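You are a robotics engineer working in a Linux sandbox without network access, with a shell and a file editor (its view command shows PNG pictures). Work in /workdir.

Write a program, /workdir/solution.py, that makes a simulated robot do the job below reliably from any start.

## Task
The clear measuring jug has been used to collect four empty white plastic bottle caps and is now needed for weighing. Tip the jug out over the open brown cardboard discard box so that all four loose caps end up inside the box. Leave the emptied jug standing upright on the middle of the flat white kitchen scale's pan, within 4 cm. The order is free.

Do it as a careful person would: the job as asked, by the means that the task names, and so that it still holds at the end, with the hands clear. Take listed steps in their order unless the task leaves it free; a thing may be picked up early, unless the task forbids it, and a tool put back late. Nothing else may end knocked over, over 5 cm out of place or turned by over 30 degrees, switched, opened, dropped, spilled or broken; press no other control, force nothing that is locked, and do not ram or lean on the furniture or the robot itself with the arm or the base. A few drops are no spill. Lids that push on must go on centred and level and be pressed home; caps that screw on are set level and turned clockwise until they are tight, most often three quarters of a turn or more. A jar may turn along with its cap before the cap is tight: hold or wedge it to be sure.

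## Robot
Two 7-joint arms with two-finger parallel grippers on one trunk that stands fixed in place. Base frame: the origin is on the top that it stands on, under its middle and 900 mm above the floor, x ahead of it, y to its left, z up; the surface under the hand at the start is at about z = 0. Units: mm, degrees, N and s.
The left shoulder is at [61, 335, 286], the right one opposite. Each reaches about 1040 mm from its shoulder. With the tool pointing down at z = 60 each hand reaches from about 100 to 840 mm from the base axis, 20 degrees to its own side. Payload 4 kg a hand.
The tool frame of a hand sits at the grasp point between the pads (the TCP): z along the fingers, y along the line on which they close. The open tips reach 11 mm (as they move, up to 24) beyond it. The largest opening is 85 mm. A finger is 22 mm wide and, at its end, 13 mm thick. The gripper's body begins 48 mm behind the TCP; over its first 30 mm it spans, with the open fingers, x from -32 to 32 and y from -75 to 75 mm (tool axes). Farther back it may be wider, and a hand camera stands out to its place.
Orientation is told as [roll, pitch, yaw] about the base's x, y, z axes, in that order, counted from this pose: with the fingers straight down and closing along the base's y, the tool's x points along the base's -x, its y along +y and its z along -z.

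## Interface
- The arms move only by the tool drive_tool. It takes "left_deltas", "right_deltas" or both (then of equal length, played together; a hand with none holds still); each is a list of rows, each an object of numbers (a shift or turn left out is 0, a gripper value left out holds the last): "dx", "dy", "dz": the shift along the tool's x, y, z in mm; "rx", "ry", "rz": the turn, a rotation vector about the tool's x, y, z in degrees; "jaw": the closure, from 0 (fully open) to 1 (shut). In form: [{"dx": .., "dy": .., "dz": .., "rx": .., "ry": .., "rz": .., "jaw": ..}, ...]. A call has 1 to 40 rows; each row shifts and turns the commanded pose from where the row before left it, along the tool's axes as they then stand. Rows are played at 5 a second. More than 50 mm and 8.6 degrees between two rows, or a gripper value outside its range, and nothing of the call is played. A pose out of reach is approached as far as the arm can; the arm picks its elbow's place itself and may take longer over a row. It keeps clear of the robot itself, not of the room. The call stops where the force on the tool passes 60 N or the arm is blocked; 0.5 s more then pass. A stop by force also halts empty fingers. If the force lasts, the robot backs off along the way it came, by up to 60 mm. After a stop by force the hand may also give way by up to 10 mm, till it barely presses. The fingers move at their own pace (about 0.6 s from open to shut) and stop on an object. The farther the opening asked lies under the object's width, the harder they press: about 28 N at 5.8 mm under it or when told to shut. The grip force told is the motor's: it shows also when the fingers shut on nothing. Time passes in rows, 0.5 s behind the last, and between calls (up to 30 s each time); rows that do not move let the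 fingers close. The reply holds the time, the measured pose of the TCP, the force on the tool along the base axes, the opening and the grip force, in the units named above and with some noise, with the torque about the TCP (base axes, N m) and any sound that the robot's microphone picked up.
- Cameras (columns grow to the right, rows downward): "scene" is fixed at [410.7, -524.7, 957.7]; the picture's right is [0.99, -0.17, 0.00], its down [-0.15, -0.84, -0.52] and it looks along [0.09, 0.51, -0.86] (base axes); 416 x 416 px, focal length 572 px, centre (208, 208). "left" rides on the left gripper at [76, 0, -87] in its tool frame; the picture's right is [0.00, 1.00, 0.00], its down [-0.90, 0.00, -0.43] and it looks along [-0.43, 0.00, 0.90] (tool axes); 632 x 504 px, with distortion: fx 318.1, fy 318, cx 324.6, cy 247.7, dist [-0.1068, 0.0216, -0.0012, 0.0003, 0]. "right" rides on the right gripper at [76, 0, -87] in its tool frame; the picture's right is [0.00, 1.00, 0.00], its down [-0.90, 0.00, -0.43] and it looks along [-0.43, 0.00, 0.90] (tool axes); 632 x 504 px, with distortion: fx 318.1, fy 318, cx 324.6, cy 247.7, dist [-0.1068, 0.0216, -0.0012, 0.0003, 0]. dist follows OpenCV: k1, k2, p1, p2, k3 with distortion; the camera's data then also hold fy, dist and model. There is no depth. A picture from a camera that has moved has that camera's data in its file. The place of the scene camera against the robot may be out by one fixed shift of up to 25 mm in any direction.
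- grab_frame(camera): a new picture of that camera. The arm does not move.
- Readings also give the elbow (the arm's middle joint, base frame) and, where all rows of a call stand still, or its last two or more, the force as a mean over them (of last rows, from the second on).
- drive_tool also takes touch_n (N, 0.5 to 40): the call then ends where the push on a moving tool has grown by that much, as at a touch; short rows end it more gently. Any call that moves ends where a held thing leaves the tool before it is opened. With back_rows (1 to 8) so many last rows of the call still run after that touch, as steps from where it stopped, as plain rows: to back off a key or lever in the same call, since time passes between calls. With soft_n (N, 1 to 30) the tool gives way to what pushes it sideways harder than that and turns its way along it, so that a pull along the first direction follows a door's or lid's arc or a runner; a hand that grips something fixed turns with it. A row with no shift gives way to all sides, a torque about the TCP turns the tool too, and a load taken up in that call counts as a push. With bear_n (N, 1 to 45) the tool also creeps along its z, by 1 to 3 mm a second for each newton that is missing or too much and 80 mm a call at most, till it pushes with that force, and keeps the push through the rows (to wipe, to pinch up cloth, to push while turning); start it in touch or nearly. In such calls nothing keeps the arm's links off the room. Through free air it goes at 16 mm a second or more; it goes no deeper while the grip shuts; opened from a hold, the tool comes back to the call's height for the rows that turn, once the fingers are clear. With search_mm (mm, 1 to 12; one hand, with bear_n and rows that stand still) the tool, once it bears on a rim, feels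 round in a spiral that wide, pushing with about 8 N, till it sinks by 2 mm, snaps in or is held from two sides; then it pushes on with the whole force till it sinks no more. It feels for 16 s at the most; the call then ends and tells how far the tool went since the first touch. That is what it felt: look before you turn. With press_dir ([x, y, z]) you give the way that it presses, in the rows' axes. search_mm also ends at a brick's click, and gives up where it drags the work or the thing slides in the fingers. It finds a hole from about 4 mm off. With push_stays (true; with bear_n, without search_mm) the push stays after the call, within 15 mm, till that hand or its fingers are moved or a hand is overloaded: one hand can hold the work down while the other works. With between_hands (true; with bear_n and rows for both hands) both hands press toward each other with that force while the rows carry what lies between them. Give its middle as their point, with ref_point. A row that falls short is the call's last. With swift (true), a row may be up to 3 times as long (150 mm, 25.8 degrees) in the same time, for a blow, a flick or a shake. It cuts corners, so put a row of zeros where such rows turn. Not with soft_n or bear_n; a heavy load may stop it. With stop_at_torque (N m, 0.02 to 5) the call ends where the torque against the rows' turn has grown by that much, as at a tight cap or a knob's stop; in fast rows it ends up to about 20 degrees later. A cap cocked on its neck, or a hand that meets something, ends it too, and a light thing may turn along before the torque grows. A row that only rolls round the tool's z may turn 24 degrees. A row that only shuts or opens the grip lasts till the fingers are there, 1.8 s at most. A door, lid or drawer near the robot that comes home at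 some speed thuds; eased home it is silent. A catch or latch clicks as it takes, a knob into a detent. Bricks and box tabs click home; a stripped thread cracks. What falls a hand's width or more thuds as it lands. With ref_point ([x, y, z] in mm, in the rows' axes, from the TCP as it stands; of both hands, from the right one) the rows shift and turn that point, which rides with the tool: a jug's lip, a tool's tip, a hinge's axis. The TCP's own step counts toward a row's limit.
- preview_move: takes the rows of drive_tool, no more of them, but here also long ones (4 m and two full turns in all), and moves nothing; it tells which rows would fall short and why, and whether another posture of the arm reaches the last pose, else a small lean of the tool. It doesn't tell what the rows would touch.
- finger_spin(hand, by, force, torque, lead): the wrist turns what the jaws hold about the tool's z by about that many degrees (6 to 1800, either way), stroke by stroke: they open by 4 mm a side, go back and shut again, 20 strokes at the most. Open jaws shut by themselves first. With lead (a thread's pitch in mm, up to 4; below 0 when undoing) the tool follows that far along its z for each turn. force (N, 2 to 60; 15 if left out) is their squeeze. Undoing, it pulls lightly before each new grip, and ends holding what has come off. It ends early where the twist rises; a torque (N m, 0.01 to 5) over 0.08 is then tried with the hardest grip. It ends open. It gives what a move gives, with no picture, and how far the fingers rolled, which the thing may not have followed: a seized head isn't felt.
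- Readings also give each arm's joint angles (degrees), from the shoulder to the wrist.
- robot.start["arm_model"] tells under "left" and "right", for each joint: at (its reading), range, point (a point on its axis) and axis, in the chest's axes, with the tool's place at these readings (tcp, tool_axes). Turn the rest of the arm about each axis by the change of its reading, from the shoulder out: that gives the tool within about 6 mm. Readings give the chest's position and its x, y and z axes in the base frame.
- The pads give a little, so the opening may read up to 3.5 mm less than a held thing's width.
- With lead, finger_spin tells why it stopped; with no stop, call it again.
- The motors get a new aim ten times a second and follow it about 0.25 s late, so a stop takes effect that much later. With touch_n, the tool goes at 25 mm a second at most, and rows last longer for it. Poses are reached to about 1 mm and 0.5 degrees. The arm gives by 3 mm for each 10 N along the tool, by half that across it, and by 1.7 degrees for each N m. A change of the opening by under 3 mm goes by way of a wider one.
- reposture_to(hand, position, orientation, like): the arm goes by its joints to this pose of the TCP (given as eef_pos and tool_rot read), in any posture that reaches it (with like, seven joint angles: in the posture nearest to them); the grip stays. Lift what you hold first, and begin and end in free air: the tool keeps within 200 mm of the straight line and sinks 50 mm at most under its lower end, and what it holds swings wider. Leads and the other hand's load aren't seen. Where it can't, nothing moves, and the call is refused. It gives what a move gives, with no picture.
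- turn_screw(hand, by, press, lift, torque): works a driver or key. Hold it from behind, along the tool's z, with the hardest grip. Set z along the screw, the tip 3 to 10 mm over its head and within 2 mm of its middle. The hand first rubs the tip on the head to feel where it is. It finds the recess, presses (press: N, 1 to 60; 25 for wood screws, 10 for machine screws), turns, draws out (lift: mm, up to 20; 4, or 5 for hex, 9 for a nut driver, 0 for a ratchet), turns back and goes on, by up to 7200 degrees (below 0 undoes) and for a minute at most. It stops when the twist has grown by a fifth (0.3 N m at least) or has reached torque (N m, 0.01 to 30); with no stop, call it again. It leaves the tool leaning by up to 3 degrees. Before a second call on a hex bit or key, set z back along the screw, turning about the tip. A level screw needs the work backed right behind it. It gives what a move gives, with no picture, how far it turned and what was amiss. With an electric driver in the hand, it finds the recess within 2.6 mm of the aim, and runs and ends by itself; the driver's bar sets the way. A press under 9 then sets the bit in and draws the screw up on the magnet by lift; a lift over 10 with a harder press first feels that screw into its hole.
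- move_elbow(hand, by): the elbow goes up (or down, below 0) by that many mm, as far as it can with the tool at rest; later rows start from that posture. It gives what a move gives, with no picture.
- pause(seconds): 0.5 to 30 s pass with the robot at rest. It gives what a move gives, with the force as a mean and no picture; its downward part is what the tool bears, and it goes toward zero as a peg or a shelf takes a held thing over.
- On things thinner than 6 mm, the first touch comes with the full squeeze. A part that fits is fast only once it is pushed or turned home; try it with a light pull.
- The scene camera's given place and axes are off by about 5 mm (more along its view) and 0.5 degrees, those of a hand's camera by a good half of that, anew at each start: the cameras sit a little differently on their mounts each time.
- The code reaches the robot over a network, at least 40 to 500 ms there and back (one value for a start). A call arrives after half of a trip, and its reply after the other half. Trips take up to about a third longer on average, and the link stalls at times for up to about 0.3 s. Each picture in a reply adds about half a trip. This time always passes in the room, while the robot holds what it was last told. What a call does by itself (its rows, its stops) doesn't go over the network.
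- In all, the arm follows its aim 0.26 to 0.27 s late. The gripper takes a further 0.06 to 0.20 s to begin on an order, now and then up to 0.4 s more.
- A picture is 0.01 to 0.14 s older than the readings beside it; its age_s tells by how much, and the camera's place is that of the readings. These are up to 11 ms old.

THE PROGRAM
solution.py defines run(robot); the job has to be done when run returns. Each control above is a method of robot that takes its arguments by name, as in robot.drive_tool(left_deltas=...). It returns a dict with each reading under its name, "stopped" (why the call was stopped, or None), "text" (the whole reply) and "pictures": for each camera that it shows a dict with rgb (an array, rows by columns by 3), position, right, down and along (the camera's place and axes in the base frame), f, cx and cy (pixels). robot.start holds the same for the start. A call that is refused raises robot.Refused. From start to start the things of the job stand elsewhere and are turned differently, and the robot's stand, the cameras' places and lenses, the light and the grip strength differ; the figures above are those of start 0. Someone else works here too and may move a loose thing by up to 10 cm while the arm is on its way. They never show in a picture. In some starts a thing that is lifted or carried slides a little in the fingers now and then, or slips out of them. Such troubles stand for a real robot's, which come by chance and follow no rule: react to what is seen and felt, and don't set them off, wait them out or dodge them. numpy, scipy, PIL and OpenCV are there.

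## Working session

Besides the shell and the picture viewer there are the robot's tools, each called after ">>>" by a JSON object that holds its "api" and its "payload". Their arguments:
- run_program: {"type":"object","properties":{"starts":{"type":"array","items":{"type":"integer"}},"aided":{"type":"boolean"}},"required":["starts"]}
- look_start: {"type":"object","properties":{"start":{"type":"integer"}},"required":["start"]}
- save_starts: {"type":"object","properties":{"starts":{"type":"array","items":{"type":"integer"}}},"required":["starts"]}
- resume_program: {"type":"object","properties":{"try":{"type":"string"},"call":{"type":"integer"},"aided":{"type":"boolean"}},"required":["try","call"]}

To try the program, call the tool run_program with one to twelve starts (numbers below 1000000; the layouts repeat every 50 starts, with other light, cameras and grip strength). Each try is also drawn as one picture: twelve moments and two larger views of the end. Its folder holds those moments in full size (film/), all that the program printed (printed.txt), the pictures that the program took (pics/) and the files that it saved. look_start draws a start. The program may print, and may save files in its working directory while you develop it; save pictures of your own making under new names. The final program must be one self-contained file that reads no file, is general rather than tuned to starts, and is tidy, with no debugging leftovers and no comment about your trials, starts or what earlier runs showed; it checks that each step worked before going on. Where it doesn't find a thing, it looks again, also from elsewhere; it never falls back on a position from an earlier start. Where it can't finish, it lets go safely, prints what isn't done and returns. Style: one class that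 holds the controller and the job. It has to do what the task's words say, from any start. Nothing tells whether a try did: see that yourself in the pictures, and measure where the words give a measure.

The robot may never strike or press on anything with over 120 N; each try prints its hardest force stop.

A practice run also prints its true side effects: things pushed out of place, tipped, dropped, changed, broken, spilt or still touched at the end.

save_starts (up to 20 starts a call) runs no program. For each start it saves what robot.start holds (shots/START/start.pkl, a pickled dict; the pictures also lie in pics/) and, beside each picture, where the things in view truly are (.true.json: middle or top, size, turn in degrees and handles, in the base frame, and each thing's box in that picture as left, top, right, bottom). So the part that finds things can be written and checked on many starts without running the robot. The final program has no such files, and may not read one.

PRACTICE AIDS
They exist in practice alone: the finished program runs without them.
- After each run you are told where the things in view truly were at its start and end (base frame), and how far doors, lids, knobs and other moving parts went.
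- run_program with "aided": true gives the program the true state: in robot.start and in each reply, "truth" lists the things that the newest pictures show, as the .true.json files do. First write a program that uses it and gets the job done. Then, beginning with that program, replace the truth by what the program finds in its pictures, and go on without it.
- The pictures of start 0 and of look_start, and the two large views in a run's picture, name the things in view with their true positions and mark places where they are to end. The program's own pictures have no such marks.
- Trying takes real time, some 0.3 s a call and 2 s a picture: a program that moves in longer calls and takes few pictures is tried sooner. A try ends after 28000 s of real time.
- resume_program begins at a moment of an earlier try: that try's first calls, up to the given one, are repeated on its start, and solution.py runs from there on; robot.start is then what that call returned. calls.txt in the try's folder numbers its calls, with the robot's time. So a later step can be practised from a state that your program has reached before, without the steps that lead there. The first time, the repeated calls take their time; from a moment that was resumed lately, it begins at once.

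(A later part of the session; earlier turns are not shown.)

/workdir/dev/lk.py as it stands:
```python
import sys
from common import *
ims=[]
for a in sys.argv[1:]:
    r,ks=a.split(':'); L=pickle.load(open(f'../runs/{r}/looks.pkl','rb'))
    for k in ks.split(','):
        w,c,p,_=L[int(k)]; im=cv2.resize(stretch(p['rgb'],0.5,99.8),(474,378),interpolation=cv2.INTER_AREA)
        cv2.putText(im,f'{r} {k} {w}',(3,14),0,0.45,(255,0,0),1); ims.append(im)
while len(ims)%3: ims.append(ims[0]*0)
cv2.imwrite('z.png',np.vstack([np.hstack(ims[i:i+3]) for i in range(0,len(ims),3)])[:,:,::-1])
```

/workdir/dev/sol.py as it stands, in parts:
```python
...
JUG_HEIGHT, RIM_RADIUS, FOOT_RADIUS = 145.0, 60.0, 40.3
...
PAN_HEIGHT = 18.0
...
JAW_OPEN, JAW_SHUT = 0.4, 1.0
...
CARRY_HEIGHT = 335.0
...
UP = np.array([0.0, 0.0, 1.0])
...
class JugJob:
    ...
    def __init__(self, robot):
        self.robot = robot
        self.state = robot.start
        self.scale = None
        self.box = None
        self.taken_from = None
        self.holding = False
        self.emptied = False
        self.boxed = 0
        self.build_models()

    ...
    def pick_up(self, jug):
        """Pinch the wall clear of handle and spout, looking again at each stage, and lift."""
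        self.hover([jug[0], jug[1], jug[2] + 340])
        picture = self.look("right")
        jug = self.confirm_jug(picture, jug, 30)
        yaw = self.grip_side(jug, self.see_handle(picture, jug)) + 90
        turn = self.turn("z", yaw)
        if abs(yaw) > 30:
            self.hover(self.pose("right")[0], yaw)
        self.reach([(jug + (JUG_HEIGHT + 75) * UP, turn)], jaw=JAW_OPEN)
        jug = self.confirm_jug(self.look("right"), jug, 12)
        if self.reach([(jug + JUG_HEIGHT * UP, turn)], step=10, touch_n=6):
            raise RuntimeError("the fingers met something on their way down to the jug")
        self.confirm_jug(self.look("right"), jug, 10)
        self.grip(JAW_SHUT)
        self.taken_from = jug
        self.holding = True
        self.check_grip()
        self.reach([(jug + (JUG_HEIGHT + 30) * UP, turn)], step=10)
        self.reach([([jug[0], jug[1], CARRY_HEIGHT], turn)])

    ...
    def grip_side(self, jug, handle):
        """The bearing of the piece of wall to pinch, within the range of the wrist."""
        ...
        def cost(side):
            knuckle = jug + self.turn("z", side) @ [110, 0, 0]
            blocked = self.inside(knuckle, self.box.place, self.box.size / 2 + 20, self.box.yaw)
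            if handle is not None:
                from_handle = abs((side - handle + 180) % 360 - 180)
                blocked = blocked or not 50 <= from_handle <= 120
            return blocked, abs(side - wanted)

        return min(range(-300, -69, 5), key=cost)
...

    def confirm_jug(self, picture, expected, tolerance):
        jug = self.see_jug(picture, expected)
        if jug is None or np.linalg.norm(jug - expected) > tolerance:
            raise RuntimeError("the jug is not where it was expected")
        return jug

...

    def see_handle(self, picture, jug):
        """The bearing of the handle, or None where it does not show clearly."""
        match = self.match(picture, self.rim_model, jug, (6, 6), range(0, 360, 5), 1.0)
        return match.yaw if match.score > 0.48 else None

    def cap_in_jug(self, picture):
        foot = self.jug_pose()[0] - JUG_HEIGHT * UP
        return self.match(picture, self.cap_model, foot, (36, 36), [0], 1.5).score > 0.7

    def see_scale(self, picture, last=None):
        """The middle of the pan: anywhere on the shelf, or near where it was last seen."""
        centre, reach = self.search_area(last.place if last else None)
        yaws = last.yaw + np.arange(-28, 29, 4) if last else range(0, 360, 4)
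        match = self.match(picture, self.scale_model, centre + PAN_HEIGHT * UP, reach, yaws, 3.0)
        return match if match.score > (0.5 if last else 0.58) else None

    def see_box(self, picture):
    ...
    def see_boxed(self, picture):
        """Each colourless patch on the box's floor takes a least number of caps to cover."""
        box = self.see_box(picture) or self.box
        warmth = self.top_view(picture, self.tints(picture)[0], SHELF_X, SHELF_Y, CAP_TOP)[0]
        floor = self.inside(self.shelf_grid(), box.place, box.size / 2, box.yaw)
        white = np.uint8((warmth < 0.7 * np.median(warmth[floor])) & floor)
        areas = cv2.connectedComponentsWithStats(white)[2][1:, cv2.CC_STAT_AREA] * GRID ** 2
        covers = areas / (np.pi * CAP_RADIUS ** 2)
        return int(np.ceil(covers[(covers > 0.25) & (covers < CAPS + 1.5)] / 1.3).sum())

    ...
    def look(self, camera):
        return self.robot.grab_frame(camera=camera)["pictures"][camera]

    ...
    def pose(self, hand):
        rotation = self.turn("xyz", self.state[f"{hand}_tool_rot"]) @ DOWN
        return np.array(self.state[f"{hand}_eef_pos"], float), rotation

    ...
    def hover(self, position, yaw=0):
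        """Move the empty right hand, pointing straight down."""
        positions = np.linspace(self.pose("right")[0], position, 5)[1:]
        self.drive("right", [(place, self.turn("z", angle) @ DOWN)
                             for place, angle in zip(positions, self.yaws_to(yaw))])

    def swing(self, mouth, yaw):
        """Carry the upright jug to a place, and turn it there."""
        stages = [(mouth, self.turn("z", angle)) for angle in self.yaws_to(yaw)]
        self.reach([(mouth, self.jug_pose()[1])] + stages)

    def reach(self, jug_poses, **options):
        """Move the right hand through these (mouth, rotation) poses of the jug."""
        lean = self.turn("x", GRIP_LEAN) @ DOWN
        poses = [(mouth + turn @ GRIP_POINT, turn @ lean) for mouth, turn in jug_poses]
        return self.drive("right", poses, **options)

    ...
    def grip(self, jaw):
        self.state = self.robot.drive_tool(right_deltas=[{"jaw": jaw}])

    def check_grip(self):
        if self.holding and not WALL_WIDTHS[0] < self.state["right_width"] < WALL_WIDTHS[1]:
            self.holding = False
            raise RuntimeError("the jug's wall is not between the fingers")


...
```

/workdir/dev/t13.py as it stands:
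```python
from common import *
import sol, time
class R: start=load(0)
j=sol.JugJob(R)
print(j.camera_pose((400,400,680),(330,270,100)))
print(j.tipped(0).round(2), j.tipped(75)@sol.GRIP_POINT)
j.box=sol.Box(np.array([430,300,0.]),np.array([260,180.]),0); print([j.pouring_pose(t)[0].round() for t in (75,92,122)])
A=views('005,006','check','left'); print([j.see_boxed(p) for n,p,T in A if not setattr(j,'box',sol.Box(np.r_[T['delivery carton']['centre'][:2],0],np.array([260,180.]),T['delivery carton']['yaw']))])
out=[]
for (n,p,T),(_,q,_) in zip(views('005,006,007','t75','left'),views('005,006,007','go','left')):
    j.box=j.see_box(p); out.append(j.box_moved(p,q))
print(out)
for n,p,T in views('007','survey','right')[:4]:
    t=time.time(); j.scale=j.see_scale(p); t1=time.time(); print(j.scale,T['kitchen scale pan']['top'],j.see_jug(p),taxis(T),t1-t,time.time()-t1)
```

```bash
cd /workdir/dev; python - <<'EOF'
s=open('sol.py').read()
def rep(a,b):
    global s
    assert s.count(a)==1,a
    s=s.replace(a,b)
rep('''        self.hover([jug[0], jug[1], jug[2] + 340])
        picture = self.look("right")
        jug = self.confirm_jug(picture, jug, 30)
        yaw = self.grip_side(jug, self.see_handle(picture, jug)) + 90
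        turn = self.turn("z", yaw)
        if abs(yaw) > 30:
            self.hover(self.pose("right")[0], yaw)
        self.reach([(jug + (JUG_HEIGHT + 75) * UP, turn)], jaw=JAW_OPEN)
        jug = self.confirm_jug(self.look("right"), jug, 12)
        if self.reach([(jug + JUG_HEIGHT * UP, turn)], step=10, touch_n=6):
            raise RuntimeError("the fingers met something on their way down to the jug")
        self.confirm_jug(self.look("right"), jug, 10)
        self.grip(JAW_SHUT)
        self.taken_from = jug
        self.holding = True
        self.check_grip()
        self.reach([(jug + (JUG_HEIGHT + 30) * UP, turn)], step=10)
''','''        jug, handle = self.find_handle(jug)
        side = self.grip_side(jug, handle)
        turn = self.turn("z", side + 90)
        self.swing([jug[0], jug[1], CARRY_HEIGHT], side + 90)
        self.reach([(jug + (JUG_HEIGHT + 75) * UP, turn)], jaw=JAW_OPEN)
        jug = self.confirm_jug(self.look("right"), jug, 12)
        touched = self.reach([(jug + JUG_HEIGHT * UP, turn)], step=10, touch_n=6)
        self.confirm_jug(self.look("right"), jug, 10)
        self.failed_sides.append(side)
        if touched:
            raise RuntimeError("the fingers met something on their way down to the jug")
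        self.grip(JAW_SHUT)
        self.taken_from = jug
        self.holding = True
        self.check_grip()
        self.failed_sides.clear()
        self.reach([(jug + (JUG_HEIGHT + 30) * UP, turn)], step=10)
''')
rep('''        self.taken_from = None
''','''        self.taken_from = None
        self.failed_sides = []
''')
rep('''            return blocked, abs(side - wanted)
''','''            failures = sum(abs(side - failed) < 35 for failed in self.failed_sides)
            return blocked, failures, abs(side - wanted)
''')
rep('''    def confirm_jug(''','''    def find_handle(self, jug):
        """The jug's foot and the bearing of its handle (None if it does not show), from above."""
        for shift, yaw in (([0, 0, 340], 0), ([-25, -76, 400], -90)):
            self.hover(jug + shift, yaw)
            picture = self.look("right")
            jug = self.confirm_jug(picture, jug, 30)
            match = self.match(picture, self.rim_model, jug, (6, 6), range(0, 360, 5), 1.0)
            if match.score > 0.48:
                return jug, match.yaw
        return jug, None

    def confirm_jug(''')
rep('''    def see_handle(self, picture, jug):
        """The bearing of the handle, or None where it does not show clearly."""
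        match = self.match(picture, self.rim_model, jug, (6, 6), range(0, 360, 5), 1.0)
        return match.yaw if match.score > 0.48 else None

''','')
rep("[0], 1.5).score > 0.7","[0], 1.5).score > 0.65")
rep('''        match = self.match(picture, self.scale_model, centre + PAN_HEIGHT * UP, reach, yaws, 3.0)
        return match if match.score > (0.5 if last else 0.58) else None
''','''        cell, least = (2.0, 0.44) if last else (3.0, 0.56)
        match = self.match(picture, self.scale_model, centre + PAN_HEIGHT * UP, reach, yaws, cell)
        return match if match.score > least else None
''')
rep("warmth < 0.7 * np.median","warmth < 0.6 * np.median")
rep("CAPS + 1.5)] / 1.3)","CAPS + 1.5)] / 1.35)")
open('sol.py','w').write(s)
EOF
python t13.py | sed -n 7,9p; cat sol.py tail.py > ../solution.py
```

```text
[array([434., 350., 335.]), array([433., 333., 295.]), array([430., 303., 251.])]
[3, 4, 4, 4, 4, 4, 4, 4, 4, 4, 4, 4, 4, 4, 4, 4, 4, 4, 4, 3]
[np.False_, np.False_, np.False_, np.False_, np.False_, np.False_, np.False_, np.False_, np.False_, np.False_, np.False_, np.False_, np.False_, np.False_, np.False_, np.False_, np.False_, np.False_, np.False_, np.False_, np.False_, np.False_, np.False_, np.False_, np.False_, np.False_, np.False_, np.False_, np.False_, np.False_, np.False_, np.False_]
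```

>>> {"api": "run_program", "payload": {"starts": [106,1057,2058,3059,4060,5061,6062,7063,8064,9065,10066,11067]}}

```text
start 106: the program ran to its end; ended at 76 s after 41 calls; force stops 0; side effects: none; picture: runs/009_start106/film.png
truly, at the start (base frame, mm): measuring jug middle [560.0, 0.0, 73.0], turned 12.0 degrees; delivery carton middle [512.0, 248.0, 75.0], turned -90.0 degrees; kitchen scale pan top [498.0, -205.0, 18.0], turned -90.0 degrees; bottle cap middle [531.0, -26.0, 12.0], turned 104.0 degrees; bottle cap middle [523.0, 12.0, 12.0], turned 100.0 degrees; bottle cap middle [569.0, -18.0, 12.0], turned 100.0 degrees; bottle cap middle [561.0, 20.0, 12.0], turned 103.0 degrees; bottle cap middle [494.0, -353.0, 190.0], turned -93.0 degrees; bottle cap middle [495.0, 475.0, 196.0], turned -80.0 degrees; bottle cap middle [565.0, -347.0, 190.0], turned -90.0 degrees; clear ticket flap middle [283.0, 95.0, -3.0], turned to -0.0 degrees (shut 0.0, open 105.0); bottle cap middle [574.0, 478.0, 196.0], turned -110.0 degrees; bottle cap middle [492.0, -452.0, 190.0], turned -92.0 degrees; price ticket middle [320.0, 77.0, -25.0], turned -90.0 degrees; bottle cap middle [638.0, -356.0, 190.0], turned -88.0 degrees; bottle cap middle [490.0, 562.0, 196.0], turned -95.0 degrees
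truly, at the end (base frame, mm): measuring jug middle [489.0, -206.0, 91.0], turned -171.0 degrees; delivery carton middle [512.0, 248.0, 75.0], turned -90.0 degrees; kitchen scale pan top [498.0, -205.0, 18.0], turned -90.0 degrees; bottle cap middle [455.0, 144.0, 25.0], turned -157.0 degrees; bottle cap middle [536.0, 229.0, 14.0], turned -117.0 degrees; bottle cap middle [492.0, 245.0, 14.0], turned 173.0 degrees; bottle cap middle [571.0, 155.0, 14.0], turned 87.0 degrees; bottle cap middle [494.0, -353.0, 190.0], turned -93.0 degrees; bottle cap middle [565.0, -347.0, 190.0], turned -90.0 degrees; bottle cap middle [638.0, -356.0, 190.0], turned -88.0 degrees; kitchen scale middle [480.0, -205.0, 9.0], turned -90.0 degrees; green tea bottle middle [494.0, -353.0, 97.0], turned -93.0 degrees; green tea bottle middle [565.0, -347.0, 97.0], turned -90.0 degrees; bottle cap middle [492.0, -452.0, 190.0], turned -92.0 degrees; kitchen scale tare button middle [394.0, -260.0, 19.0], slid to -0.0 (shut 0.0, open 2.0); green tea bottle middle [638.0, -356.0, 97.0], turned -88.0 degrees
truly, parts that move: clear ticket flap turns from 0 (shut) to 105 (open) degrees: -0 at the start, -0 to -0 on the way, -0 at the end; green power key slides from 0 (shut) to 4 (open) mm: -0 at the start, -0 to -0 on the way, -0 at the end; kitchen scale tare button slides from 0 (shut) to 2 (open) mm: -0 at the start, -0 to -0 on the way, -0 at the end
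Done: the four caps are in the box and the empty jug stands on the scale.

start 1057: the program ran to its end; ended at 69 s after 39 calls; force stops 0; side effects: none; picture: runs/009_start1057/film.png
truly, at the start (base frame, mm): measuring jug middle [435.0, -15.0, 73.0], turned 180.0 degrees; delivery carton middle [408.0, 238.0, 75.0], turned -118.0 degrees; kitchen scale pan top [448.0, -205.0, 18.0], turned -90.0 degrees; bottle cap middle [469.0, 5.0, 12.0], turned -89.0 degrees; bottle cap middle [469.0, -35.0, 12.0], turned -92.0 degrees; bottle cap middle [430.0, 4.0, 12.0], turned -92.0 degrees; bottle cap middle [430.0, -35.0, 12.0], turned -89.0 degrees; bottle cap middle [444.0, -353.0, 190.0], turned -93.0 degrees; bottle cap middle [515.0, -347.0, 190.0], turned -90.0 degrees; bottle cap middle [588.0, -356.0, 190.0], turned -88.0 degrees; bottle cap middle [442.0, -452.0, 190.0], turned -92.0 degrees; bottle cap middle [445.0, 475.0, 196.0], turned -80.0 degrees; green tea bottle middle [444.0, -353.0, 97.0], turned -93.0 degrees; kitchen scale middle [430.0, -205.0, 9.0], turned -90.0 degrees; kitchen scale tare button middle [344.0, -260.0, 19.0], slid to -0.0 (shut 0.0, open 2.0); clear ticket flap middle [233.0, 95.0, -3.0], turned to -0.0 degrees (shut 0.0, open 105.0)
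truly, at the end (base frame, mm): measuring jug middle [465.0, -208.0, 91.0], turned -1.0 degrees; delivery carton middle [408.0, 238.0, 75.0], turned -118.0 degrees; kitchen scale pan top [448.0, -205.0, 18.0], turned -90.0 degrees; bottle cap middle [390.0, 150.0, 25.0], turned -132.0 degrees; bottle cap middle [431.0, 235.0, 14.0], turned 100.0 degrees; bottle cap middle [335.0, 167.0, 14.0], turned 161.0 degrees; bottle cap middle [452.0, 188.0, 14.0], turned -43.0 degrees; bottle cap middle [444.0, -353.0, 190.0], turned -93.0 degrees; bottle cap middle [515.0, -347.0, 190.0], turned -90.0 degrees; bottle cap middle [588.0, -356.0, 190.0], turned -88.0 degrees; kitchen scale middle [430.0, -205.0, 9.0], turned -90.0 degrees; green tea bottle middle [444.0, -353.0, 97.0], turned -93.0 degrees; green tea bottle middle [515.0, -347.0, 97.0], turned -90.0 degrees; kitchen scale tare button middle [344.0, -260.0, 19.0], slid to -0.0 (shut 0.0, open 2.0); green tea bottle middle [588.0, -356.0, 97.0], turned -88.0 degrees; green power key middle [345.0, 646.0, 320.0], slid to -0.0 (shut 0.0, open 4.0)
truly, parts that move: kitchen scale tare button slides from 0 (shut) to 2 (open) mm: -0 at the start, -0 to -0 on the way, -0 at the end; clear ticket flap turns from 0 (shut) to 105 (open) degrees: -0 at the start, -0 to -0 on the way, -0 at the end; green power key slides from 0 (shut) to 4 (open) mm: -0 at the start, -0 to -0 on the way, -0 at the end
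Done: the four caps are in the box and the empty jug stands on the scale.

start 2058: the program ran to its end; ended at 83 s after 39 calls; force stops 0; side effects: none; picture: runs/009_start2058/film.png
truly, at the start (base frame, mm): measuring jug middle [497.0, -29.0, 73.0], turned 173.0 degrees; delivery carton middle [417.0, 287.0, 75.0], turned -176.0 degrees; kitchen scale pan top [448.0, -205.0, 18.0], turned -90.0 degrees; bottle cap middle [534.0, -14.0, 12.0], turned -96.0 degrees; bottle cap middle [529.0, -53.0, 12.0], turned -99.0 degrees; bottle cap middle [495.0, -9.0, 12.0], turned -99.0 degrees; bottle cap middle [490.0, -48.0, 12.0], turned -96.0 degrees; bottle cap middle [444.0, -353.0, 190.0], turned -93.0 degrees; bottle cap middle [515.0, -347.0, 190.0], turned -90.0 degrees; bottle cap middle [588.0, -356.0, 190.0], turned -88.0 degrees; kitchen scale middle [430.0, -205.0, 9.0], turned -90.0 degrees; bottle cap middle [445.0, 475.0, 196.0], turned -80.0 degrees; green tea bottle middle [444.0, -353.0, 97.0], turned -93.0 degrees; bottle cap middle [442.0, -452.0, 190.0], turned -92.0 degrees; kitchen scale tare button middle [344.0, -260.0, 19.0], slid to -0.0 (shut 0.0, open 2.0); green tea bottle middle [515.0, -347.0, 97.0], turned -90.0 degrees
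truly, at the end (base frame, mm): measuring jug middle [458.0, -207.0, 91.0], turned -15.0 degrees; delivery carton middle [417.0, 287.0, 75.0], turned -176.0 degrees; kitchen scale pan top [448.0, -205.0, 18.0], turned -90.0 degrees; bottle cap middle [477.0, 244.0, 25.0], turned -94.0 degrees; bottle cap middle [396.0, 218.0, 25.0], turned -147.0 degrees; bottle cap middle [348.0, 217.0, 25.0], turned -160.0 degrees; bottle cap middle [361.0, 255.0, 14.0], turned -155.0 degrees; bottle cap middle [444.0, -353.0, 190.0], turned -93.0 degrees; bottle cap middle [515.0, -347.0, 190.0], turned -90.0 degrees; bottle cap middle [588.0, -356.0, 190.0], turned -88.0 degrees; kitchen scale middle [430.0, -205.0, 9.0], turned -90.0 degrees; green tea bottle middle [444.0, -353.0, 97.0], turned -93.0 degrees; green tea bottle middle [515.0, -347.0, 97.0], turned -90.0 degrees; kitchen scale tare button middle [344.0, -260.0, 19.0], slid to -0.0 (shut 0.0, open 2.0); green tea bottle middle [588.0, -356.0, 97.0], turned -88.0 degrees; green power key middle [345.0, 646.0, 320.0], slid to -0.0 (shut 0.0, open 4.0)
truly, parts that move: kitchen scale tare button slides from 0 (shut) to 2 (open) mm: -0 at the start, -0 to -0 on the way, -0 at the end; green power key slides from 0 (shut) to 4 (open) mm: -0 at the start, -0 to -0 on the way, -0 at the end; clear ticket flap turns from 0 (shut) to 105 (open) degrees: -0 at the start, -0 to -0 on the way, -0 at the end
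Done: the four caps are in the box and the empty jug stands on the scale.

start 3059: the program ran to its end; ended at 71 s after 39 calls; force stops 0; side effects: none; picture: runs/009_start3059/film.png
truly, at the start (base frame, mm): measuring jug middle [413.0, -65.0, 73.0], turned 3.0 degrees; delivery carton middle [536.0, 209.0, 75.0], turned 171.0 degrees; kitchen scale pan top [498.0, -255.0, 18.0], turned -90.0 degrees; bottle cap middle [380.0, -87.0, 12.0], turned 94.0 degrees; bottle cap middle [378.0, -47.0, 12.0], turned 91.0 degrees; bottle cap middle [419.0, -85.0, 12.0], turned 91.0 degrees; bottle cap middle [417.0, -46.0, 12.0], turned 94.0 degrees; bottle cap middle [494.0, -403.0, 190.0], turned -93.0 degrees; bottle cap middle [495.0, 425.0, 196.0], turned -80.0 degrees; bottle cap middle [492.0, -502.0, 190.0], turned -92.0 degrees; kitchen scale tare button middle [394.0, -310.0, 19.0], slid to -0.0 (shut 0.0, open 2.0); bottle cap middle [574.0, 428.0, 196.0], turned -110.0 degrees; green tea bottle middle [494.0, -403.0, 97.0], turned -93.0 degrees; bottle cap middle [638.0, -406.0, 190.0], turned -88.0 degrees
truly, at the end (base frame, mm): measuring jug middle [491.0, -253.0, 91.0], turned 166.0 degrees; delivery carton middle [536.0, 209.0, 75.0], turned 171.0 degrees; kitchen scale pan top [498.0, -255.0, 18.0], turned -90.0 degrees; bottle cap middle [526.0, 194.0, 14.0], turned -178.0 degrees; bottle cap middle [489.0, 155.0, 14.0], turned -7.0 degrees; bottle cap middle [471.0, 190.0, 14.0], turned -170.0 degrees; bottle cap middle [430.0, 151.0, 25.0], turned -11.0 degrees; bottle cap middle [494.0, -403.0, 190.0], turned -93.0 degrees; bottle cap middle [565.0, -397.0, 190.0], turned -90.0 degrees; bottle cap middle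 [638.0, -406.0, 190.0], turned -88.0 degrees; kitchen scale middle [480.0, -255.0, 9.0], turned -90.0 degrees; green tea bottle middle [494.0, -403.0, 97.0], turned -93.0 degrees; green tea bottle middle [565.0, -397.0, 97.0], turned -90.0 degrees; kitchen scale tare button middle [394.0, -310.0, 19.0], slid to -0.0 (shut 0.0, open 2.0); green tea bottle middle [638.0, -406.0, 97.0], turned -88.0 degrees; green power key middle [395.0, 596.0, 320.0], slid to -0.0 (shut 0.0, open 4.0)
truly, parts that move: kitchen scale tare button slides from 0 (shut) to 2 (open) mm: -0 at the start, -0 to -0 on the way, -0 at the end; green power key slides from 0 (shut) to 4 (open) mm: -0 at the start, -0 to -0 on the way, -0 at the end; clear ticket flap turns from 0 (shut) to 105 (open) degrees: -0 at the start, -0 to -0 on the way, -0 at the end
Done: the four caps are in the box and the empty jug stands on the scale.

start 4060: the program ran to its end; ended at 76 s after 39 calls; force stops 0; side effects: none; picture: runs/009_start4060/film.png
truly, at the start (base frame, mm): measuring jug middle [401.0, -40.0, 73.0], turned 0.0 degrees; delivery carton middle [487.0, 212.0, 75.0], turned 23.0 degrees; kitchen scale pan top [448.0, -205.0, 18.0], turned -90.0 degrees; bottle cap middle [367.0, -60.0, 12.0], turned 92.0 degrees; bottle cap middle [366.0, -21.0, 12.0], turned 89.0 degrees; bottle cap middle [406.0, -59.0, 12.0], turned 89.0 degrees; bottle cap middle [405.0, -20.0, 12.0], turned 91.0 degrees; bottle cap middle [444.0, -353.0, 190.0], turned -93.0 degrees; bottle cap middle [445.0, 475.0, 196.0], turned -80.0 degrees; bottle cap middle [515.0, -347.0, 190.0], turned -90.0 degrees; bottle cap middle [524.0, 478.0, 196.0], turned -110.0 degrees; bottle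 cap middle [604.0, 482.0, 196.0], turned -60.0 degrees; bottle cap middle [442.0, -452.0, 190.0], turned -92.0 degrees; green tea bottle middle [444.0, -353.0, 97.0], turned -93.0 degrees; bottle cap middle [440.0, 562.0, 196.0], turned -95.0 degrees; kitchen scale middle [430.0, -205.0, 9.0], turned -90.0 degrees
truly, at the end (base frame, mm): measuring jug middle [439.0, -222.0, 91.0], turned -174.0 degrees; delivery carton middle [487.0, 212.0, 75.0], turned 23.0 degrees; kitchen scale pan top [448.0, -205.0, 18.0], turned -90.0 degrees; bottle cap middle [513.0, 161.0, 25.0], turned 113.0 degrees; bottle cap middle [586.0, 229.0, 14.0], turned -65.0 degrees; bottle cap middle [526.0, 234.0, 14.0], turned -93.0 degrees; bottle cap middle [413.0, 223.0, 25.0], turned 107.0 degrees; bottle cap middle [444.0, -353.0, 190.0], turned -93.0 degrees; bottle cap middle [515.0, -347.0, 190.0], turned -90.0 degrees; bottle cap middle [588.0, -356.0, 190.0], turned -88.0 degrees; kitchen scale middle [430.0, -205.0, 9.0], turned -90.0 degrees; green tea bottle middle [444.0, -353.0, 97.0], turned -93.0 degrees; green tea bottle middle [515.0, -347.0, 97.0], turned -90.0 degrees; kitchen scale tare button middle [344.0, -260.0, 19.0], slid to -0.0 (shut 0.0, open 2.0); green tea bottle middle [588.0, -356.0, 97.0], turned -88.0 degrees; green power key middle [345.0, 646.0, 320.0], slid to -0.0 (shut 0.0, open 4.0)
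truly, parts that move: green power key slides from 0 (shut) to 4 (open) mm: -0 at the start, -0 to -0 on the way, -0 at the end; kitchen scale tare button slides from 0 (shut) to 2 (open) mm: -0 at the start, -0 to -0 on the way, -0 at the end; clear ticket flap turns from 0 (shut) to 105 (open) degrees: -0 at the start, -0 to -0 on the way, -0 at the end
Done: the four caps are in the box and the empty jug stands on the scale.

start 5061: the program ran to its end; ended at 66 s after 39 calls; force stops 0; side effects: none; picture: runs/009_start5061/film.png
truly, at the start (base frame, mm): measuring jug middle [324.0, -8.0, 73.0], turned 154.0 degrees; delivery carton middle [357.0, 262.0, 75.0], turned 95.0 degrees; kitchen scale pan top [398.0, -205.0, 18.0], turned -90.0 degrees; bottle cap middle [363.0, -5.0, 12.0], turned -114.0 degrees; bottle cap middle [346.0, -40.0, 12.0], turned -117.0 degrees; bottle cap middle [328.0, 12.0, 12.0], turned -117.0 degrees; bottle cap middle [311.0, -23.0, 12.0], turned -115.0 degrees; bottle cap middle [394.0, -353.0, 190.0], turned -93.0 degrees; bottle cap middle [465.0, -347.0, 190.0], turned -90.0 degrees; bottle cap middle [395.0, 475.0, 196.0], turned -80.0 degrees; bottle cap middle [538.0, -356.0, 190.0], turned -88.0 degrees; bottle cap middle [474.0, 478.0, 196.0], turned -110.0 degrees; bottle cap middle [392.0, -452.0, 190.0], turned -92.0 degrees; clear ticket flap middle [183.0, 95.0, -3.0], turned to -0.0 degrees (shut 0.0, open 105.0); bottle cap middle [554.0, 482.0, 196.0], turned -60.0 degrees; green tea bottle middle [394.0, -353.0, 97.0], turned -93.0 degrees
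truly, at the end (base frame, mm): measuring jug middle [415.0, -212.0, 91.0], turned -38.0 degrees; delivery carton middle [357.0, 262.0, 75.0], turned 95.0 degrees; kitchen scale pan top [398.0, -205.0, 18.0], turned -90.0 degrees; bottle cap middle [397.0, 363.0, 25.0], turned 96.0 degrees; bottle cap middle [316.0, 189.0, 14.0], turned -82.0 degrees; bottle cap middle [363.0, 224.0, 14.0], turned -83.0 degrees; bottle cap middle [317.0, 207.0, 25.0], turned 14.0 degrees; bottle cap middle [394.0, -353.0, 190.0], turned -93.0 degrees; bottle cap middle [465.0, -347.0, 190.0], turned -90.0 degrees; bottle cap middle [538.0, -356.0, 190.0], turned -88.0 degrees; kitchen scale middle [380.0, -205.0, 9.0], turned -90.0 degrees; green tea bottle middle [394.0, -353.0, 97.0], turned -93.0 degrees; green tea bottle middle [465.0, -347.0, 97.0], turned -90.0 degrees; kitchen scale tare button middle [294.0, -260.0, 19.0], slid to -0.0 (shut 0.0, open 2.0); green tea bottle middle [538.0, -356.0, 97.0], turned -88.0 degrees; green tea bottle middle [392.0, -452.0, 97.0], turned -92.0 degrees
truly, parts that move: clear ticket flap turns from 0 (shut) to 105 (open) degrees: -0 at the start, -0 to -0 on the way, -0 at the end; green power key slides from 0 (shut) to 4 (open) mm: -0 at the start, -0 to -0 on the way, -0 at the end; kitchen scale tare button slides from 0 (shut) to 2 (open) mm: -0 at the start, -0 to -0 on the way, -0 at the end
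Done: the four caps are in the box and the empty jug stands on the scale.

start 6062: the program ran to its end; ended at 78 s after 41 calls; force stops 0; side effects: none; picture: runs/009_start6062/film.png
truly, at the start (base frame, mm): measuring jug middle [531.0, -11.0, 73.0], turned 23.0 degrees; delivery carton middle [430.0, 242.0, 75.0], turned 87.0 degrees; kitchen scale pan top [448.0, -205.0, 18.0], turned -90.0 degrees; bottle cap middle [507.0, -43.0, 12.0], turned 114.0 degrees; bottle cap middle [492.0, -6.0, 12.0], turned 111.0 degrees; bottle cap middle [543.0, -28.0, 12.0], turned 111.0 degrees; bottle cap middle [528.0, 8.0, 12.0], turned 114.0 degrees; bottle cap middle [444.0, -353.0, 190.0], turned -93.0 degrees; bottle cap middle [515.0, -347.0, 190.0], turned -90.0 degrees; bottle cap middle [588.0, -356.0, 190.0], turned -88.0 degrees; kitchen scale middle [430.0, -205.0, 9.0], turned -90.0 degrees; kitchen scale tare button middle [344.0, -260.0, 19.0], slid to -0.0 (shut 0.0, open 2.0); green tea bottle middle [444.0, -353.0, 97.0], turned -93.0 degrees; bottle cap middle [442.0, -452.0, 190.0], turned -92.0 degrees; bottle cap middle [445.0, 475.0, 196.0], turned -80.0 degrees; green tea bottle middle [515.0, -347.0, 97.0], turned -90.0 degrees
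truly, at the end (base frame, mm): measuring jug middle [434.0, -204.0, 91.0], turned -162.0 degrees; delivery carton middle [430.0, 242.0, 75.0], turned 87.0 degrees; kitchen scale pan top [448.0, -205.0, 18.0], turned -90.0 degrees; bottle cap middle [412.0, 134.0, 27.0], turned -49.0 degrees; bottle cap middle [488.0, 137.0, 25.0], turned -101.0 degrees; bottle cap middle [408.0, 255.0, 14.0], turned 122.0 degrees; bottle cap middle [364.0, 177.0, 25.0], turned -165.0 degrees; bottle cap middle [444.0, -353.0, 190.0], turned -93.0 degrees; bottle cap middle [515.0, -347.0, 190.0], turned -90.0 degrees; bottle cap middle [588.0, -356.0, 190.0], turned -88.0 degrees; kitchen scale middle [430.0, -205.0, 9.0], turned -90.0 degrees; green tea bottle middle [444.0, -353.0, 97.0], turned -93.0 degrees; green tea bottle middle [515.0, -347.0, 97.0], turned -90.0 degrees; bottle cap middle [442.0, -452.0, 190.0], turned -92.0 degrees; kitchen scale tare button middle [344.0, -260.0, 19.0], slid to -0.0 (shut 0.0, open 2.0); green tea bottle middle [588.0, -356.0, 97.0], turned -88.0 degrees
truly, parts that move: kitchen scale tare button slides from 0 (shut) to 2 (open) mm: -0 at the start, -0 to -0 on the way, -0 at the end; green power key slides from 0 (shut) to 4 (open) mm: -0 at the start, -0 to -0 on the way, -0 at the end; clear ticket flap turns from 0 (shut) to 105 (open) degrees: -0 at the start, -0 to -0 on the way, -0 at the end
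Done: the four caps are in the box and the empty jug stands on the scale.

start 7063: the program ran to its end; ended at 74 s after 42 calls; force stops 0; side effects: none; picture: runs/009_start7063/film.png
truly, at the start (base frame, mm): measuring jug middle [472.0, -51.0, 73.0], turned 23.0 degrees; delivery carton middle [362.0, 214.0, 75.0], turned 12.0 degrees; kitchen scale pan top [398.0, -255.0, 18.0], turned -90.0 degrees; bottle cap middle [449.0, -83.0, 12.0], turned 114.0 degrees; bottle cap middle [433.0, -47.0, 12.0], turned 111.0 degrees; bottle cap middle [485.0, -67.0, 12.0], turned 111.0 degrees; bottle cap middle [469.0, -31.0, 12.0], turned 114.0 degrees; bottle cap middle [394.0, -403.0, 190.0], turned -93.0 degrees; bottle cap middle [465.0, -397.0, 190.0], turned -90.0 degrees; bottle cap middle [395.0, 425.0, 196.0], turned -80.0 degrees; bottle cap middle [538.0, -406.0, 190.0], turned -88.0 degrees; bottle cap middle [474.0, 428.0, 196.0], turned -110.0 degrees; bottle cap middle [392.0, -502.0, 190.0], turned -92.0 degrees; green tea bottle middle [394.0, -403.0, 97.0], turned -93.0 degrees; bottle cap middle [465.0, -504.0, 190.0], turned -89.0 degrees; kitchen scale middle [380.0, -255.0, 9.0], turned -90.0 degrees
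truly, at the end (base frame, mm): measuring jug middle [383.0, -261.0, 91.0], turned -163.0 degrees; delivery carton middle [362.0, 214.0, 75.0], turned 12.0 degrees; kitchen scale pan top [398.0, -255.0, 18.0], turned -90.0 degrees; bottle cap middle [272.0, 143.0, 25.0], turned 83.0 degrees; bottle cap middle [422.0, -270.0, 30.0], turned -78.0 degrees; bottle cap middle [375.0, 157.0, 14.0], turned -118.0 degrees; bottle cap middle [309.0, 261.0, 14.0], turned 88.0 degrees; bottle cap middle [394.0, -403.0, 190.0], turned -93.0 degrees; bottle cap middle [465.0, -397.0, 190.0], turned -90.0 degrees; bottle cap middle [538.0, -406.0, 190.0], turned -88.0 degrees; kitchen scale middle [380.0, -255.0, 9.0], turned -90.0 degrees; green tea bottle middle [394.0, -403.0, 97.0], turned -93.0 degrees; green tea bottle middle [465.0, -397.0, 97.0], turned -90.0 degrees; kitchen scale tare button middle [294.0, -310.0, 19.0], slid to -0.0 (shut 0.0, open 2.0); green tea bottle middle [538.0, -406.0, 97.0], turned -88.0 degrees; green tea bottle middle [392.0, -502.0, 97.0], turned -92.0 degrees
truly, parts that move: green power key slides from 0 (shut) to 4 (open) mm: -0 at the start, -0 to -0 on the way, -0 at the end; kitchen scale tare button slides from 0 (shut) to 2 (open) mm: -0 at the start, -0 to -0 on the way, -0 at the end; clear ticket flap turns from 0 (shut) to 105 (open) degrees: -0 at the start, -0 to -0 on the way, -0 at the end
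The empty jug stands on the scale; 3 caps can be told apart in the box.

start 8064: the program ran to its end; ended at 74 s after 39 calls; force stops 0; side effects: none; picture: runs/009_start8064/film.png
truly, at the start (base frame, mm): measuring jug middle [388.0, 20.0, 73.0], turned -178.0 degrees; delivery carton middle [448.0, 270.0, 75.0], turned 70.0 degrees; kitchen scale pan top [448.0, -155.0, 18.0], turned -90.0 degrees; bottle cap middle [422.0, 41.0, 12.0], turned -86.0 degrees; bottle cap middle [423.0, 2.0, 12.0], turned -90.0 degrees; bottle cap middle [383.0, 40.0, 12.0], turned -90.0 degrees; bottle cap middle [384.0, 1.0, 12.0], turned -87.0 degrees; bottle cap middle [444.0, -303.0, 190.0], turned -93.0 degrees; bottle cap middle [515.0, -297.0, 190.0], turned -90.0 degrees; bottle cap middle [588.0, -306.0, 190.0], turned -88.0 degrees; bottle cap middle [442.0, -402.0, 190.0], turned -92.0 degrees; green tea bottle middle [444.0, -303.0, 97.0], turned -93.0 degrees; kitchen scale middle [430.0, -155.0, 9.0], turned -90.0 degrees; kitchen scale tare button middle [344.0, -210.0, 19.0], slid to -0.0 (shut 0.0, open 2.0); bottle cap middle [515.0, -404.0, 190.0], turned -89.0 degrees; green tea bottle middle [515.0, -297.0, 97.0], turned -90.0 degrees
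truly, at the end (base frame, mm): measuring jug middle [461.0, -152.0, 91.0], turned -3.0 degrees; delivery carton middle [448.0, 270.0, 75.0], turned 70.0 degrees; kitchen scale pan top [448.0, -155.0, 18.0], turned -90.0 degrees; bottle cap middle [448.0, 245.0, 14.0], turned -102.0 degrees; bottle cap middle [358.0, 210.0, 25.0], turned 167.0 degrees; bottle cap middle [407.0, 300.0, 14.0], turned 79.0 degrees; bottle cap middle [468.0, 153.0, 25.0], turned 95.0 degrees; bottle cap middle [444.0, -303.0, 190.0], turned -93.0 degrees; bottle cap middle [515.0, -297.0, 190.0], turned -90.0 degrees; bottle cap middle [588.0, -306.0, 190.0], turned -88.0 degrees; kitchen scale middle [430.0, -155.0, 9.0], turned -90.0 degrees; green tea bottle middle [444.0, -303.0, 97.0], turned -93.0 degrees; green tea bottle middle [515.0, -297.0, 97.0], turned -90.0 degrees; kitchen scale tare button middle [344.0, -210.0, 19.0], slid to -0.0 (shut 0.0, open 2.0); green tea bottle middle [588.0, -306.0, 97.0], turned -88.0 degrees; green tea bottle middle [442.0, -402.0, 97.0], turned -92.0 degrees
truly, parts that move: kitchen scale tare button slides from 0 (shut) to 2 (open) mm: -0 at the start, -0 to -0 on the way, -0 at the end; clear ticket flap turns from 0 (shut) to 105 (open) degrees: -0 at the start, -0 to -0 on the way, -0 at the end
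Done: the four caps are in the box and the empty jug stands on the scale.

start 9065: the program ran to its end; ended at 74 s after 41 calls; force stops 0; side effects: none; picture: runs/009_start9065/film.png
truly, at the start (base frame, mm): measuring jug middle [517.0, -18.0, 73.0], turned -6.0 degrees; delivery carton middle [474.0, 222.0, 75.0], turned 14.0 degrees; kitchen scale pan top [448.0, -205.0, 18.0], turned -90.0 degrees; bottle cap middle [481.0, -35.0, 12.0], turned 86.0 degrees; bottle cap middle [485.0, 4.0, 12.0], turned 83.0 degrees; bottle cap middle [520.0, -38.0, 12.0], turned 83.0 degrees; bottle cap middle [523.0, 1.0, 12.0], turned 85.0 degrees; bottle cap middle [444.0, -353.0, 190.0], turned -93.0 degrees; bottle cap middle [515.0, -347.0, 190.0], turned -90.0 degrees; bottle cap middle [588.0, -356.0, 190.0], turned -88.0 degrees; kitchen scale middle [430.0, -205.0, 9.0], turned -90.0 degrees; green tea bottle middle [444.0, -353.0, 97.0], turned -93.0 degrees; bottle cap middle [445.0, 475.0, 196.0], turned -80.0 degrees; bottle cap middle [442.0, -452.0, 190.0], turned -92.0 degrees; kitchen scale tare button middle [344.0, -260.0, 19.0], slid to -0.0 (shut 0.0, open 2.0); green tea bottle middle [515.0, -347.0, 97.0], turned -90.0 degrees
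truly, at the end (base frame, mm): measuring jug middle [431.0, -200.0, 91.0], turned 164.0 degrees; delivery carton middle [474.0, 222.0, 75.0], turned 14.0 degrees; kitchen scale pan top [448.0, -205.0, 18.0], turned -90.0 degrees; bottle cap middle [487.0, 242.0, 14.0], turned 80.0 degrees; bottle cap middle [425.0, 274.0, 14.0], turned 149.0 degrees; bottle cap middle [562.0, 215.0, 14.0], turned -60.0 degrees; bottle cap middle [496.0, 167.0, 14.0], turned -92.0 degrees; bottle cap middle [444.0, -353.0, 190.0], turned -93.0 degrees; bottle cap middle [515.0, -347.0, 190.0], turned -90.0 degrees; bottle cap middle [588.0, -356.0, 190.0], turned -88.0 degrees; kitchen scale middle [430.0, -205.0, 9.0], turned -90.0 degrees; green tea bottle middle [444.0, -353.0, 97.0], turned -93.0 degrees; green tea bottle middle [515.0, -347.0, 97.0], turned -90.0 degrees; bottle cap middle [442.0, -452.0, 190.0], turned -92.0 degrees; kitchen scale tare button middle [344.0, -260.0, 19.0], slid to -0.0 (shut 0.0, open 2.0); green tea bottle middle [588.0, -356.0, 97.0], turned -88.0 degrees
truly, parts that move: kitchen scale tare button slides from 0 (shut) to 2 (open) mm: -0 at the start, -0 to -0 on the way, -0 at the end; green power key slides from 0 (shut) to 4 (open) mm: -0 at the start, -0 to -0 on the way, -0 at the end; clear ticket flap turns from 0 (shut) to 105 (open) degrees: -0 at the start, -0 to -0 on the way, -0 at the end
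Done: the four caps are in the box and the empty jug stands on the scale.

start 10066: the program ran to its end; ended at 88 s after 39 calls; force stops 0; side effects: none; picture: runs/009_start10066/film.png
truly, at the start (base frame, mm): measuring jug middle [590.0, 5.0, 73.0], turned -6.0 degrees; delivery carton middle [481.0, 241.0, 75.0], turned 23.0 degrees; kitchen scale pan top [498.0, -205.0, 18.0], turned -90.0 degrees; bottle cap middle [554.0, -10.0, 12.0], turned 85.0 degrees; bottle cap middle [558.0, 29.0, 12.0], turned 82.0 degrees; bottle cap middle [592.0, -15.0, 12.0], turned 82.0 degrees; bottle cap middle [597.0, 24.0, 12.0], turned 85.0 degrees; bottle cap middle [494.0, -353.0, 190.0], turned -93.0 degrees; bottle cap middle [565.0, -347.0, 190.0], turned -90.0 degrees; bottle cap middle [495.0, 475.0, 196.0], turned -80.0 degrees; bottle cap middle [492.0, -452.0, 190.0], turned -92.0 degrees; bottle cap middle [638.0, -356.0, 190.0], turned -88.0 degrees
truly, at the end (base frame, mm): measuring jug middle [483.0, -199.0, 91.0], turned 168.0 degrees; delivery carton middle [481.0, 241.0, 75.0], turned 23.0 degrees; kitchen scale pan top [498.0, -205.0, 18.0], turned -90.0 degrees; bottle cap middle [457.0, 215.0, 25.0], turned -175.0 degrees; bottle cap middle [481.0, 178.0, 14.0], turned -122.0 degrees; bottle cap middle [434.0, 187.0, 14.0], turned -47.0 degrees; bottle cap middle [537.0, 220.0, 14.0], turned -130.0 degrees; bottle cap middle [494.0, -353.0, 190.0], turned -93.0 degrees; bottle cap middle [565.0, -347.0, 190.0], turned -90.0 degrees; bottle cap middle [638.0, -356.0, 190.0], turned -88.0 degrees; kitchen scale middle [480.0, -205.0, 9.0], turned -90.0 degrees; green tea bottle middle [494.0, -353.0, 97.0],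 turned -93.0 degrees; green tea bottle middle [565.0, -347.0, 97.0], turned -90.0 degrees; kitchen scale tare button middle [394.0, -260.0, 19.0], slid to -0.0 (shut 0.0, open 2.0); green tea bottle middle [638.0, -356.0, 97.0], turned -88.0 degrees; green power key middle [395.0, 646.0, 320.0], slid to -0.0 (shut 0.0, open 4.0)
truly, parts that move: green power key slides from 0 (shut) to 4 (open) mm: -0 at the start, -0 to -0 on the way, -0 at the end; kitchen scale tare button slides from 0 (shut) to 2 (open) mm: -0 at the start, -0 to -0 on the way, -0 at the end; clear ticket flap turns from 0 (shut) to 105 (open) degrees: -0 at the start, -0 to -0 on the way, -0 at the end
Done: the four caps are in the box and the empty jug stands on the scale.

start 11067: the program ran to its end; ended at 77 s after 39 calls; force stops 0; side effects: none; picture: runs/009_start11067/film.png
truly, at the start (base frame, mm): measuring jug middle [360.0, -81.0, 73.0], turned 6.0 degrees; delivery carton middle [451.0, 203.0, 75.0], turned 0.0 degrees; kitchen scale pan top [448.0, -255.0, 18.0], turned -90.0 degrees; bottle cap middle [328.0, -104.0, 12.0], turned 97.0 degrees; bottle cap middle [324.0, -65.0, 12.0], turned 94.0 degrees; bottle cap middle [367.0, -100.0, 12.0], turned 94.0 degrees; bottle cap middle [362.0, -61.0, 12.0], turned 97.0 degrees; bottle cap middle [444.0, -403.0, 190.0], turned -93.0 degrees; bottle cap middle [445.0, 425.0, 196.0], turned -80.0 degrees; bottle cap middle [515.0, -397.0, 190.0], turned -90.0 degrees; bottle cap middle [524.0, 428.0, 196.0], turned -110.0 degrees; clear ticket flap middle [233.0, 45.0, -3.0], turned to -0.0 degrees (shut 0.0, open 105.0); bottle cap middle [442.0, -502.0, 190.0], turned -92.0 degrees;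 price ticket middle [270.0, 27.0, -25.0], turned -90.0 degrees
truly, at the end (base frame, mm): measuring jug middle [434.0, -251.0, 91.0], turned 180.0 degrees; delivery carton middle [451.0, 203.0, 75.0], turned 0.0 degrees; kitchen scale pan top [448.0, -255.0, 18.0], turned -90.0 degrees; bottle cap middle [508.0, 144.0, 14.0], turned -11.0 degrees; bottle cap middle [349.0, 141.0, 25.0], turned 24.0 degrees; bottle cap middle [454.0, 213.0, 14.0], turned 90.0 degrees; bottle cap middle [480.0, 144.0, 25.0], turned 36.0 degrees; bottle cap middle [444.0, -403.0, 190.0], turned -93.0 degrees; bottle cap middle [515.0, -397.0, 190.0], turned -90.0 degrees; bottle cap middle [588.0, -406.0, 190.0], turned -88.0 degrees; kitchen scale middle [430.0, -255.0, 9.0], turned -90.0 degrees; green tea bottle middle [444.0, -403.0, 97.0], turned -93.0 degrees; green tea bottle middle [515.0, -397.0, 97.0], turned -90.0 degrees; kitchen scale tare button middle [344.0, -310.0, 19.0], slid to -0.0 (shut 0.0, open 2.0); green tea bottle middle [588.0, -406.0, 97.0], turned -88.0 degrees; green power key middle [345.0, 596.0, 320.0], slid to -0.0 (shut 0.0, open 4.0)
truly, parts that move: clear ticket flap turns from 0 (shut) to 105 (open) degrees: -0 at the start, -0 to -0 on the way, -0 at the end; green power key slides from 0 (shut) to 4 (open) mm: -0 at the start, -0 to -0 on the way, -0 at the end; kitchen scale tare button slides from 0 (shut) to 2 (open) mm: -0 at the start, -0 to -0 on the way, -0 at the end
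Done: the four caps are in the box and the empty jug stands on the scale.
```

```bash
cd /workdir/dev
sed -n '/^grip/,$p' ../runs/009_start7063/trace.txt | cut -c1-150; python lk.py 009_start7063:5,9,11,12,13,14; grep -c . /dev/null; for d in ../runs/009_*; do echo $(basename $d) $(grep -o "heard.*" $d/trace.txt | tr '\n' ' ') $(grep rim_model $d/trace.txt | awk '{print $2,$NF}'); done
```

```text
grip r t 22.6 [460, -113, 118] Fz 1.0 w 5.0 34.3 q [23, 32, -4, 102, -2, 44, 155] el 643
pick_up<work r t 23.8 [460, -112, 144] Fz -2.3 w 5.0 34.1 q [24, 29, -3, 100, -3, 49, 156] el 651
pick_up<work r t 26.2 [461, -109, 305] Fz -0.6 w 5.0 33.7 q [23, 20, -5, 83, -2, 76, 153] el 685
pour<work r t 32.6 [406, 14, 305] Fz -1.5 w 5.0 34.2 q [57, 27, 18, 72, -6, 84, -45] el 658
pour<work r t 35.5 [404, 4, 382] Fz -2.6 w 5.0 33.9 q [20, 12, 14, 121, -85, 72, 40] el 697
 look 5 left
    see_box Box(place=array([368.1, 216.4,   0. ]), size=array([265.7, 179.4]), yaw=12.050785064697266)
 look 6 left
pour<work r t 39.1 [376, 311, 380] Fz -2.3 w 5.0 34.1 q [52, 28, 3, 97, -108, 36, 33] el 655
 look 7 left
    box_moved False
pour<work r t 41.4 [371, 277, 354] Fz -1.2 w 5.0 33.3 q [52, 35, 8, 112, -136, 66, 64] el 628
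pour<work r t 45.3 [367, 214, 316] Fz -1.8 w 5.0 33.9 q [40, 62, -5, 114, -137, 112, 91] el 480 heard: thud, thud, thud
withdraw<pour r t 49.8 [404, -2, 384] Fz -1.1 w 5.0 34.1 q [17, 15, 15, 124, -89, 77, 47] el 693
withdraw<pour r t 53.8 [408, 17, 307] Fz -1.6 w 5.0 33.7 q [54, 28, 14, 70, -4, 85, -46] el 658
check_pour<work r t 56.4 [402, -158, 307] Fz -0.9 w 5.0 34.0 q [43, 13, 17, 93, 0, 77, -31] el 695
count_boxed<check_pour l t 58.4 [323, 214, 414] Fz 0.4 w 85.2 0.1 q [-23, -21, -34, 102, -8, 77, -11] el 677
 look 8 left
    see_box Box(place=array([363.7, 213.7,   0. ]), size=array([258.5, 178.5]), yaw=11.575188636779785)
    see_boxed 3
count_boxed<check_pour l t 59.7 [285, 241, 412] Fz 0.5 w 85.2 0.0 q [-17, -32, -19, 111, -13, 75, -1] el 644
 look 9 left
    see_box Box(place=array([363.7, 215.5,   0. ]), size=array([259.1, 178.8]), yaw=11.821487426757812)
    see_boxed 3
 look 10 right
    cap_model 0.58 [ 421.2 -229.4  192.3] 0.0
put_on_scale<work r t 63.8 [402, -160, 304] Fz -1.8 w 5.0 33.8 q [42, 12, 17, 93, 0, 77, -31] el 695
find_scale<put_on_scale r t 64.6 [402, -160, 304] Fz -2.3 w 5.0 34.2 q [42, 12, 17, 94, 0, 77, -31] el 697
 look 11 right
    scale_model 0.77 [ 395. -258.   18.] 0.0
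put_on_scale<work r t 65.9 [401, -202, 305] Fz -1.1 w 5.0 33.7 q [39, 10, 18, 97, 1, 76, -26] el 699
put_on_scale<work r t 67.4 [398, -201, 173] Fz -1.2 w 5.0 34.1 q [39, 18, 20, 113, -3, 51, -23] el 685
 look 12 right
    scale_model 0.57 [ 395. -258.   18.] 0.0
set_down<put_on_scale r t 70.5 [402, -201, 136] Fz -0.3 w 5.0 34.2 q [37, 23, 19, 115, -5, 45, -21] el 676 stopped in row 11 (right hand): the force o
grip r t 71.8 [402, -202, 136] Fz -0.4 w 51.6 0.0 q [37, 23, 19, 115, -5, 45, -21] el 676
withdraw<set_down r t 73.4 [402, -200, 303] Fz -0.5 w 51.6 0.0 q [40, 10, 19, 97, 0, 75, -26] el 702
 look 13 right
    scale_model 0.79 [ 395. -258.   18.] 0.0
    foot_model 0.32 [ 453.5 -205.5    0. ] 0.0
    foot_model 0.63 [ 395.  -259.5   18. ] 0.0
0
009_start10066 heard: thud, thud, thud, thud 0.50 355.0
009_start1057 heard: thud, thud, thud 0.85 180.0
009_start106 heard: thud, thud, thud, thud 0.30 25.0 0.59 10.0
009_start11067 heard: thud, thud, thud, thud 0.69 5.0
009_start2058 heard: thud, thud, thud, thud 0.64 170.0
009_start3059 heard: thud, thud, thud 0.59 5.0
009_start4060 heard: thud, thud, thud, thud 0.71 0.0
009_start5061 heard: thud, thud, thud 0.76 155.0
009_start6062 heard: thud, thud, thud, thud 0.33 0.0 0.55 20.0
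009_start7063 heard: thud, thud, thud 0.50 30.0
009_start8064 heard: thud, thud, thud, thud 0.60 180.0
009_start9065 heard: thud, thud, thud 0.35 340.0 0.61 355.0Traceback (most recent call last):
  File "/workdir/dev/lk.py", line 7, in <module>
    w,c,p,_=L[int(k)]; im=cv2.resize(stretch(p['rgb'],0.5,99.8),(474,378),interpolation=cv2.INTER_AREA)
            ~^^^^^^^^
IndexError: list index out of range
```

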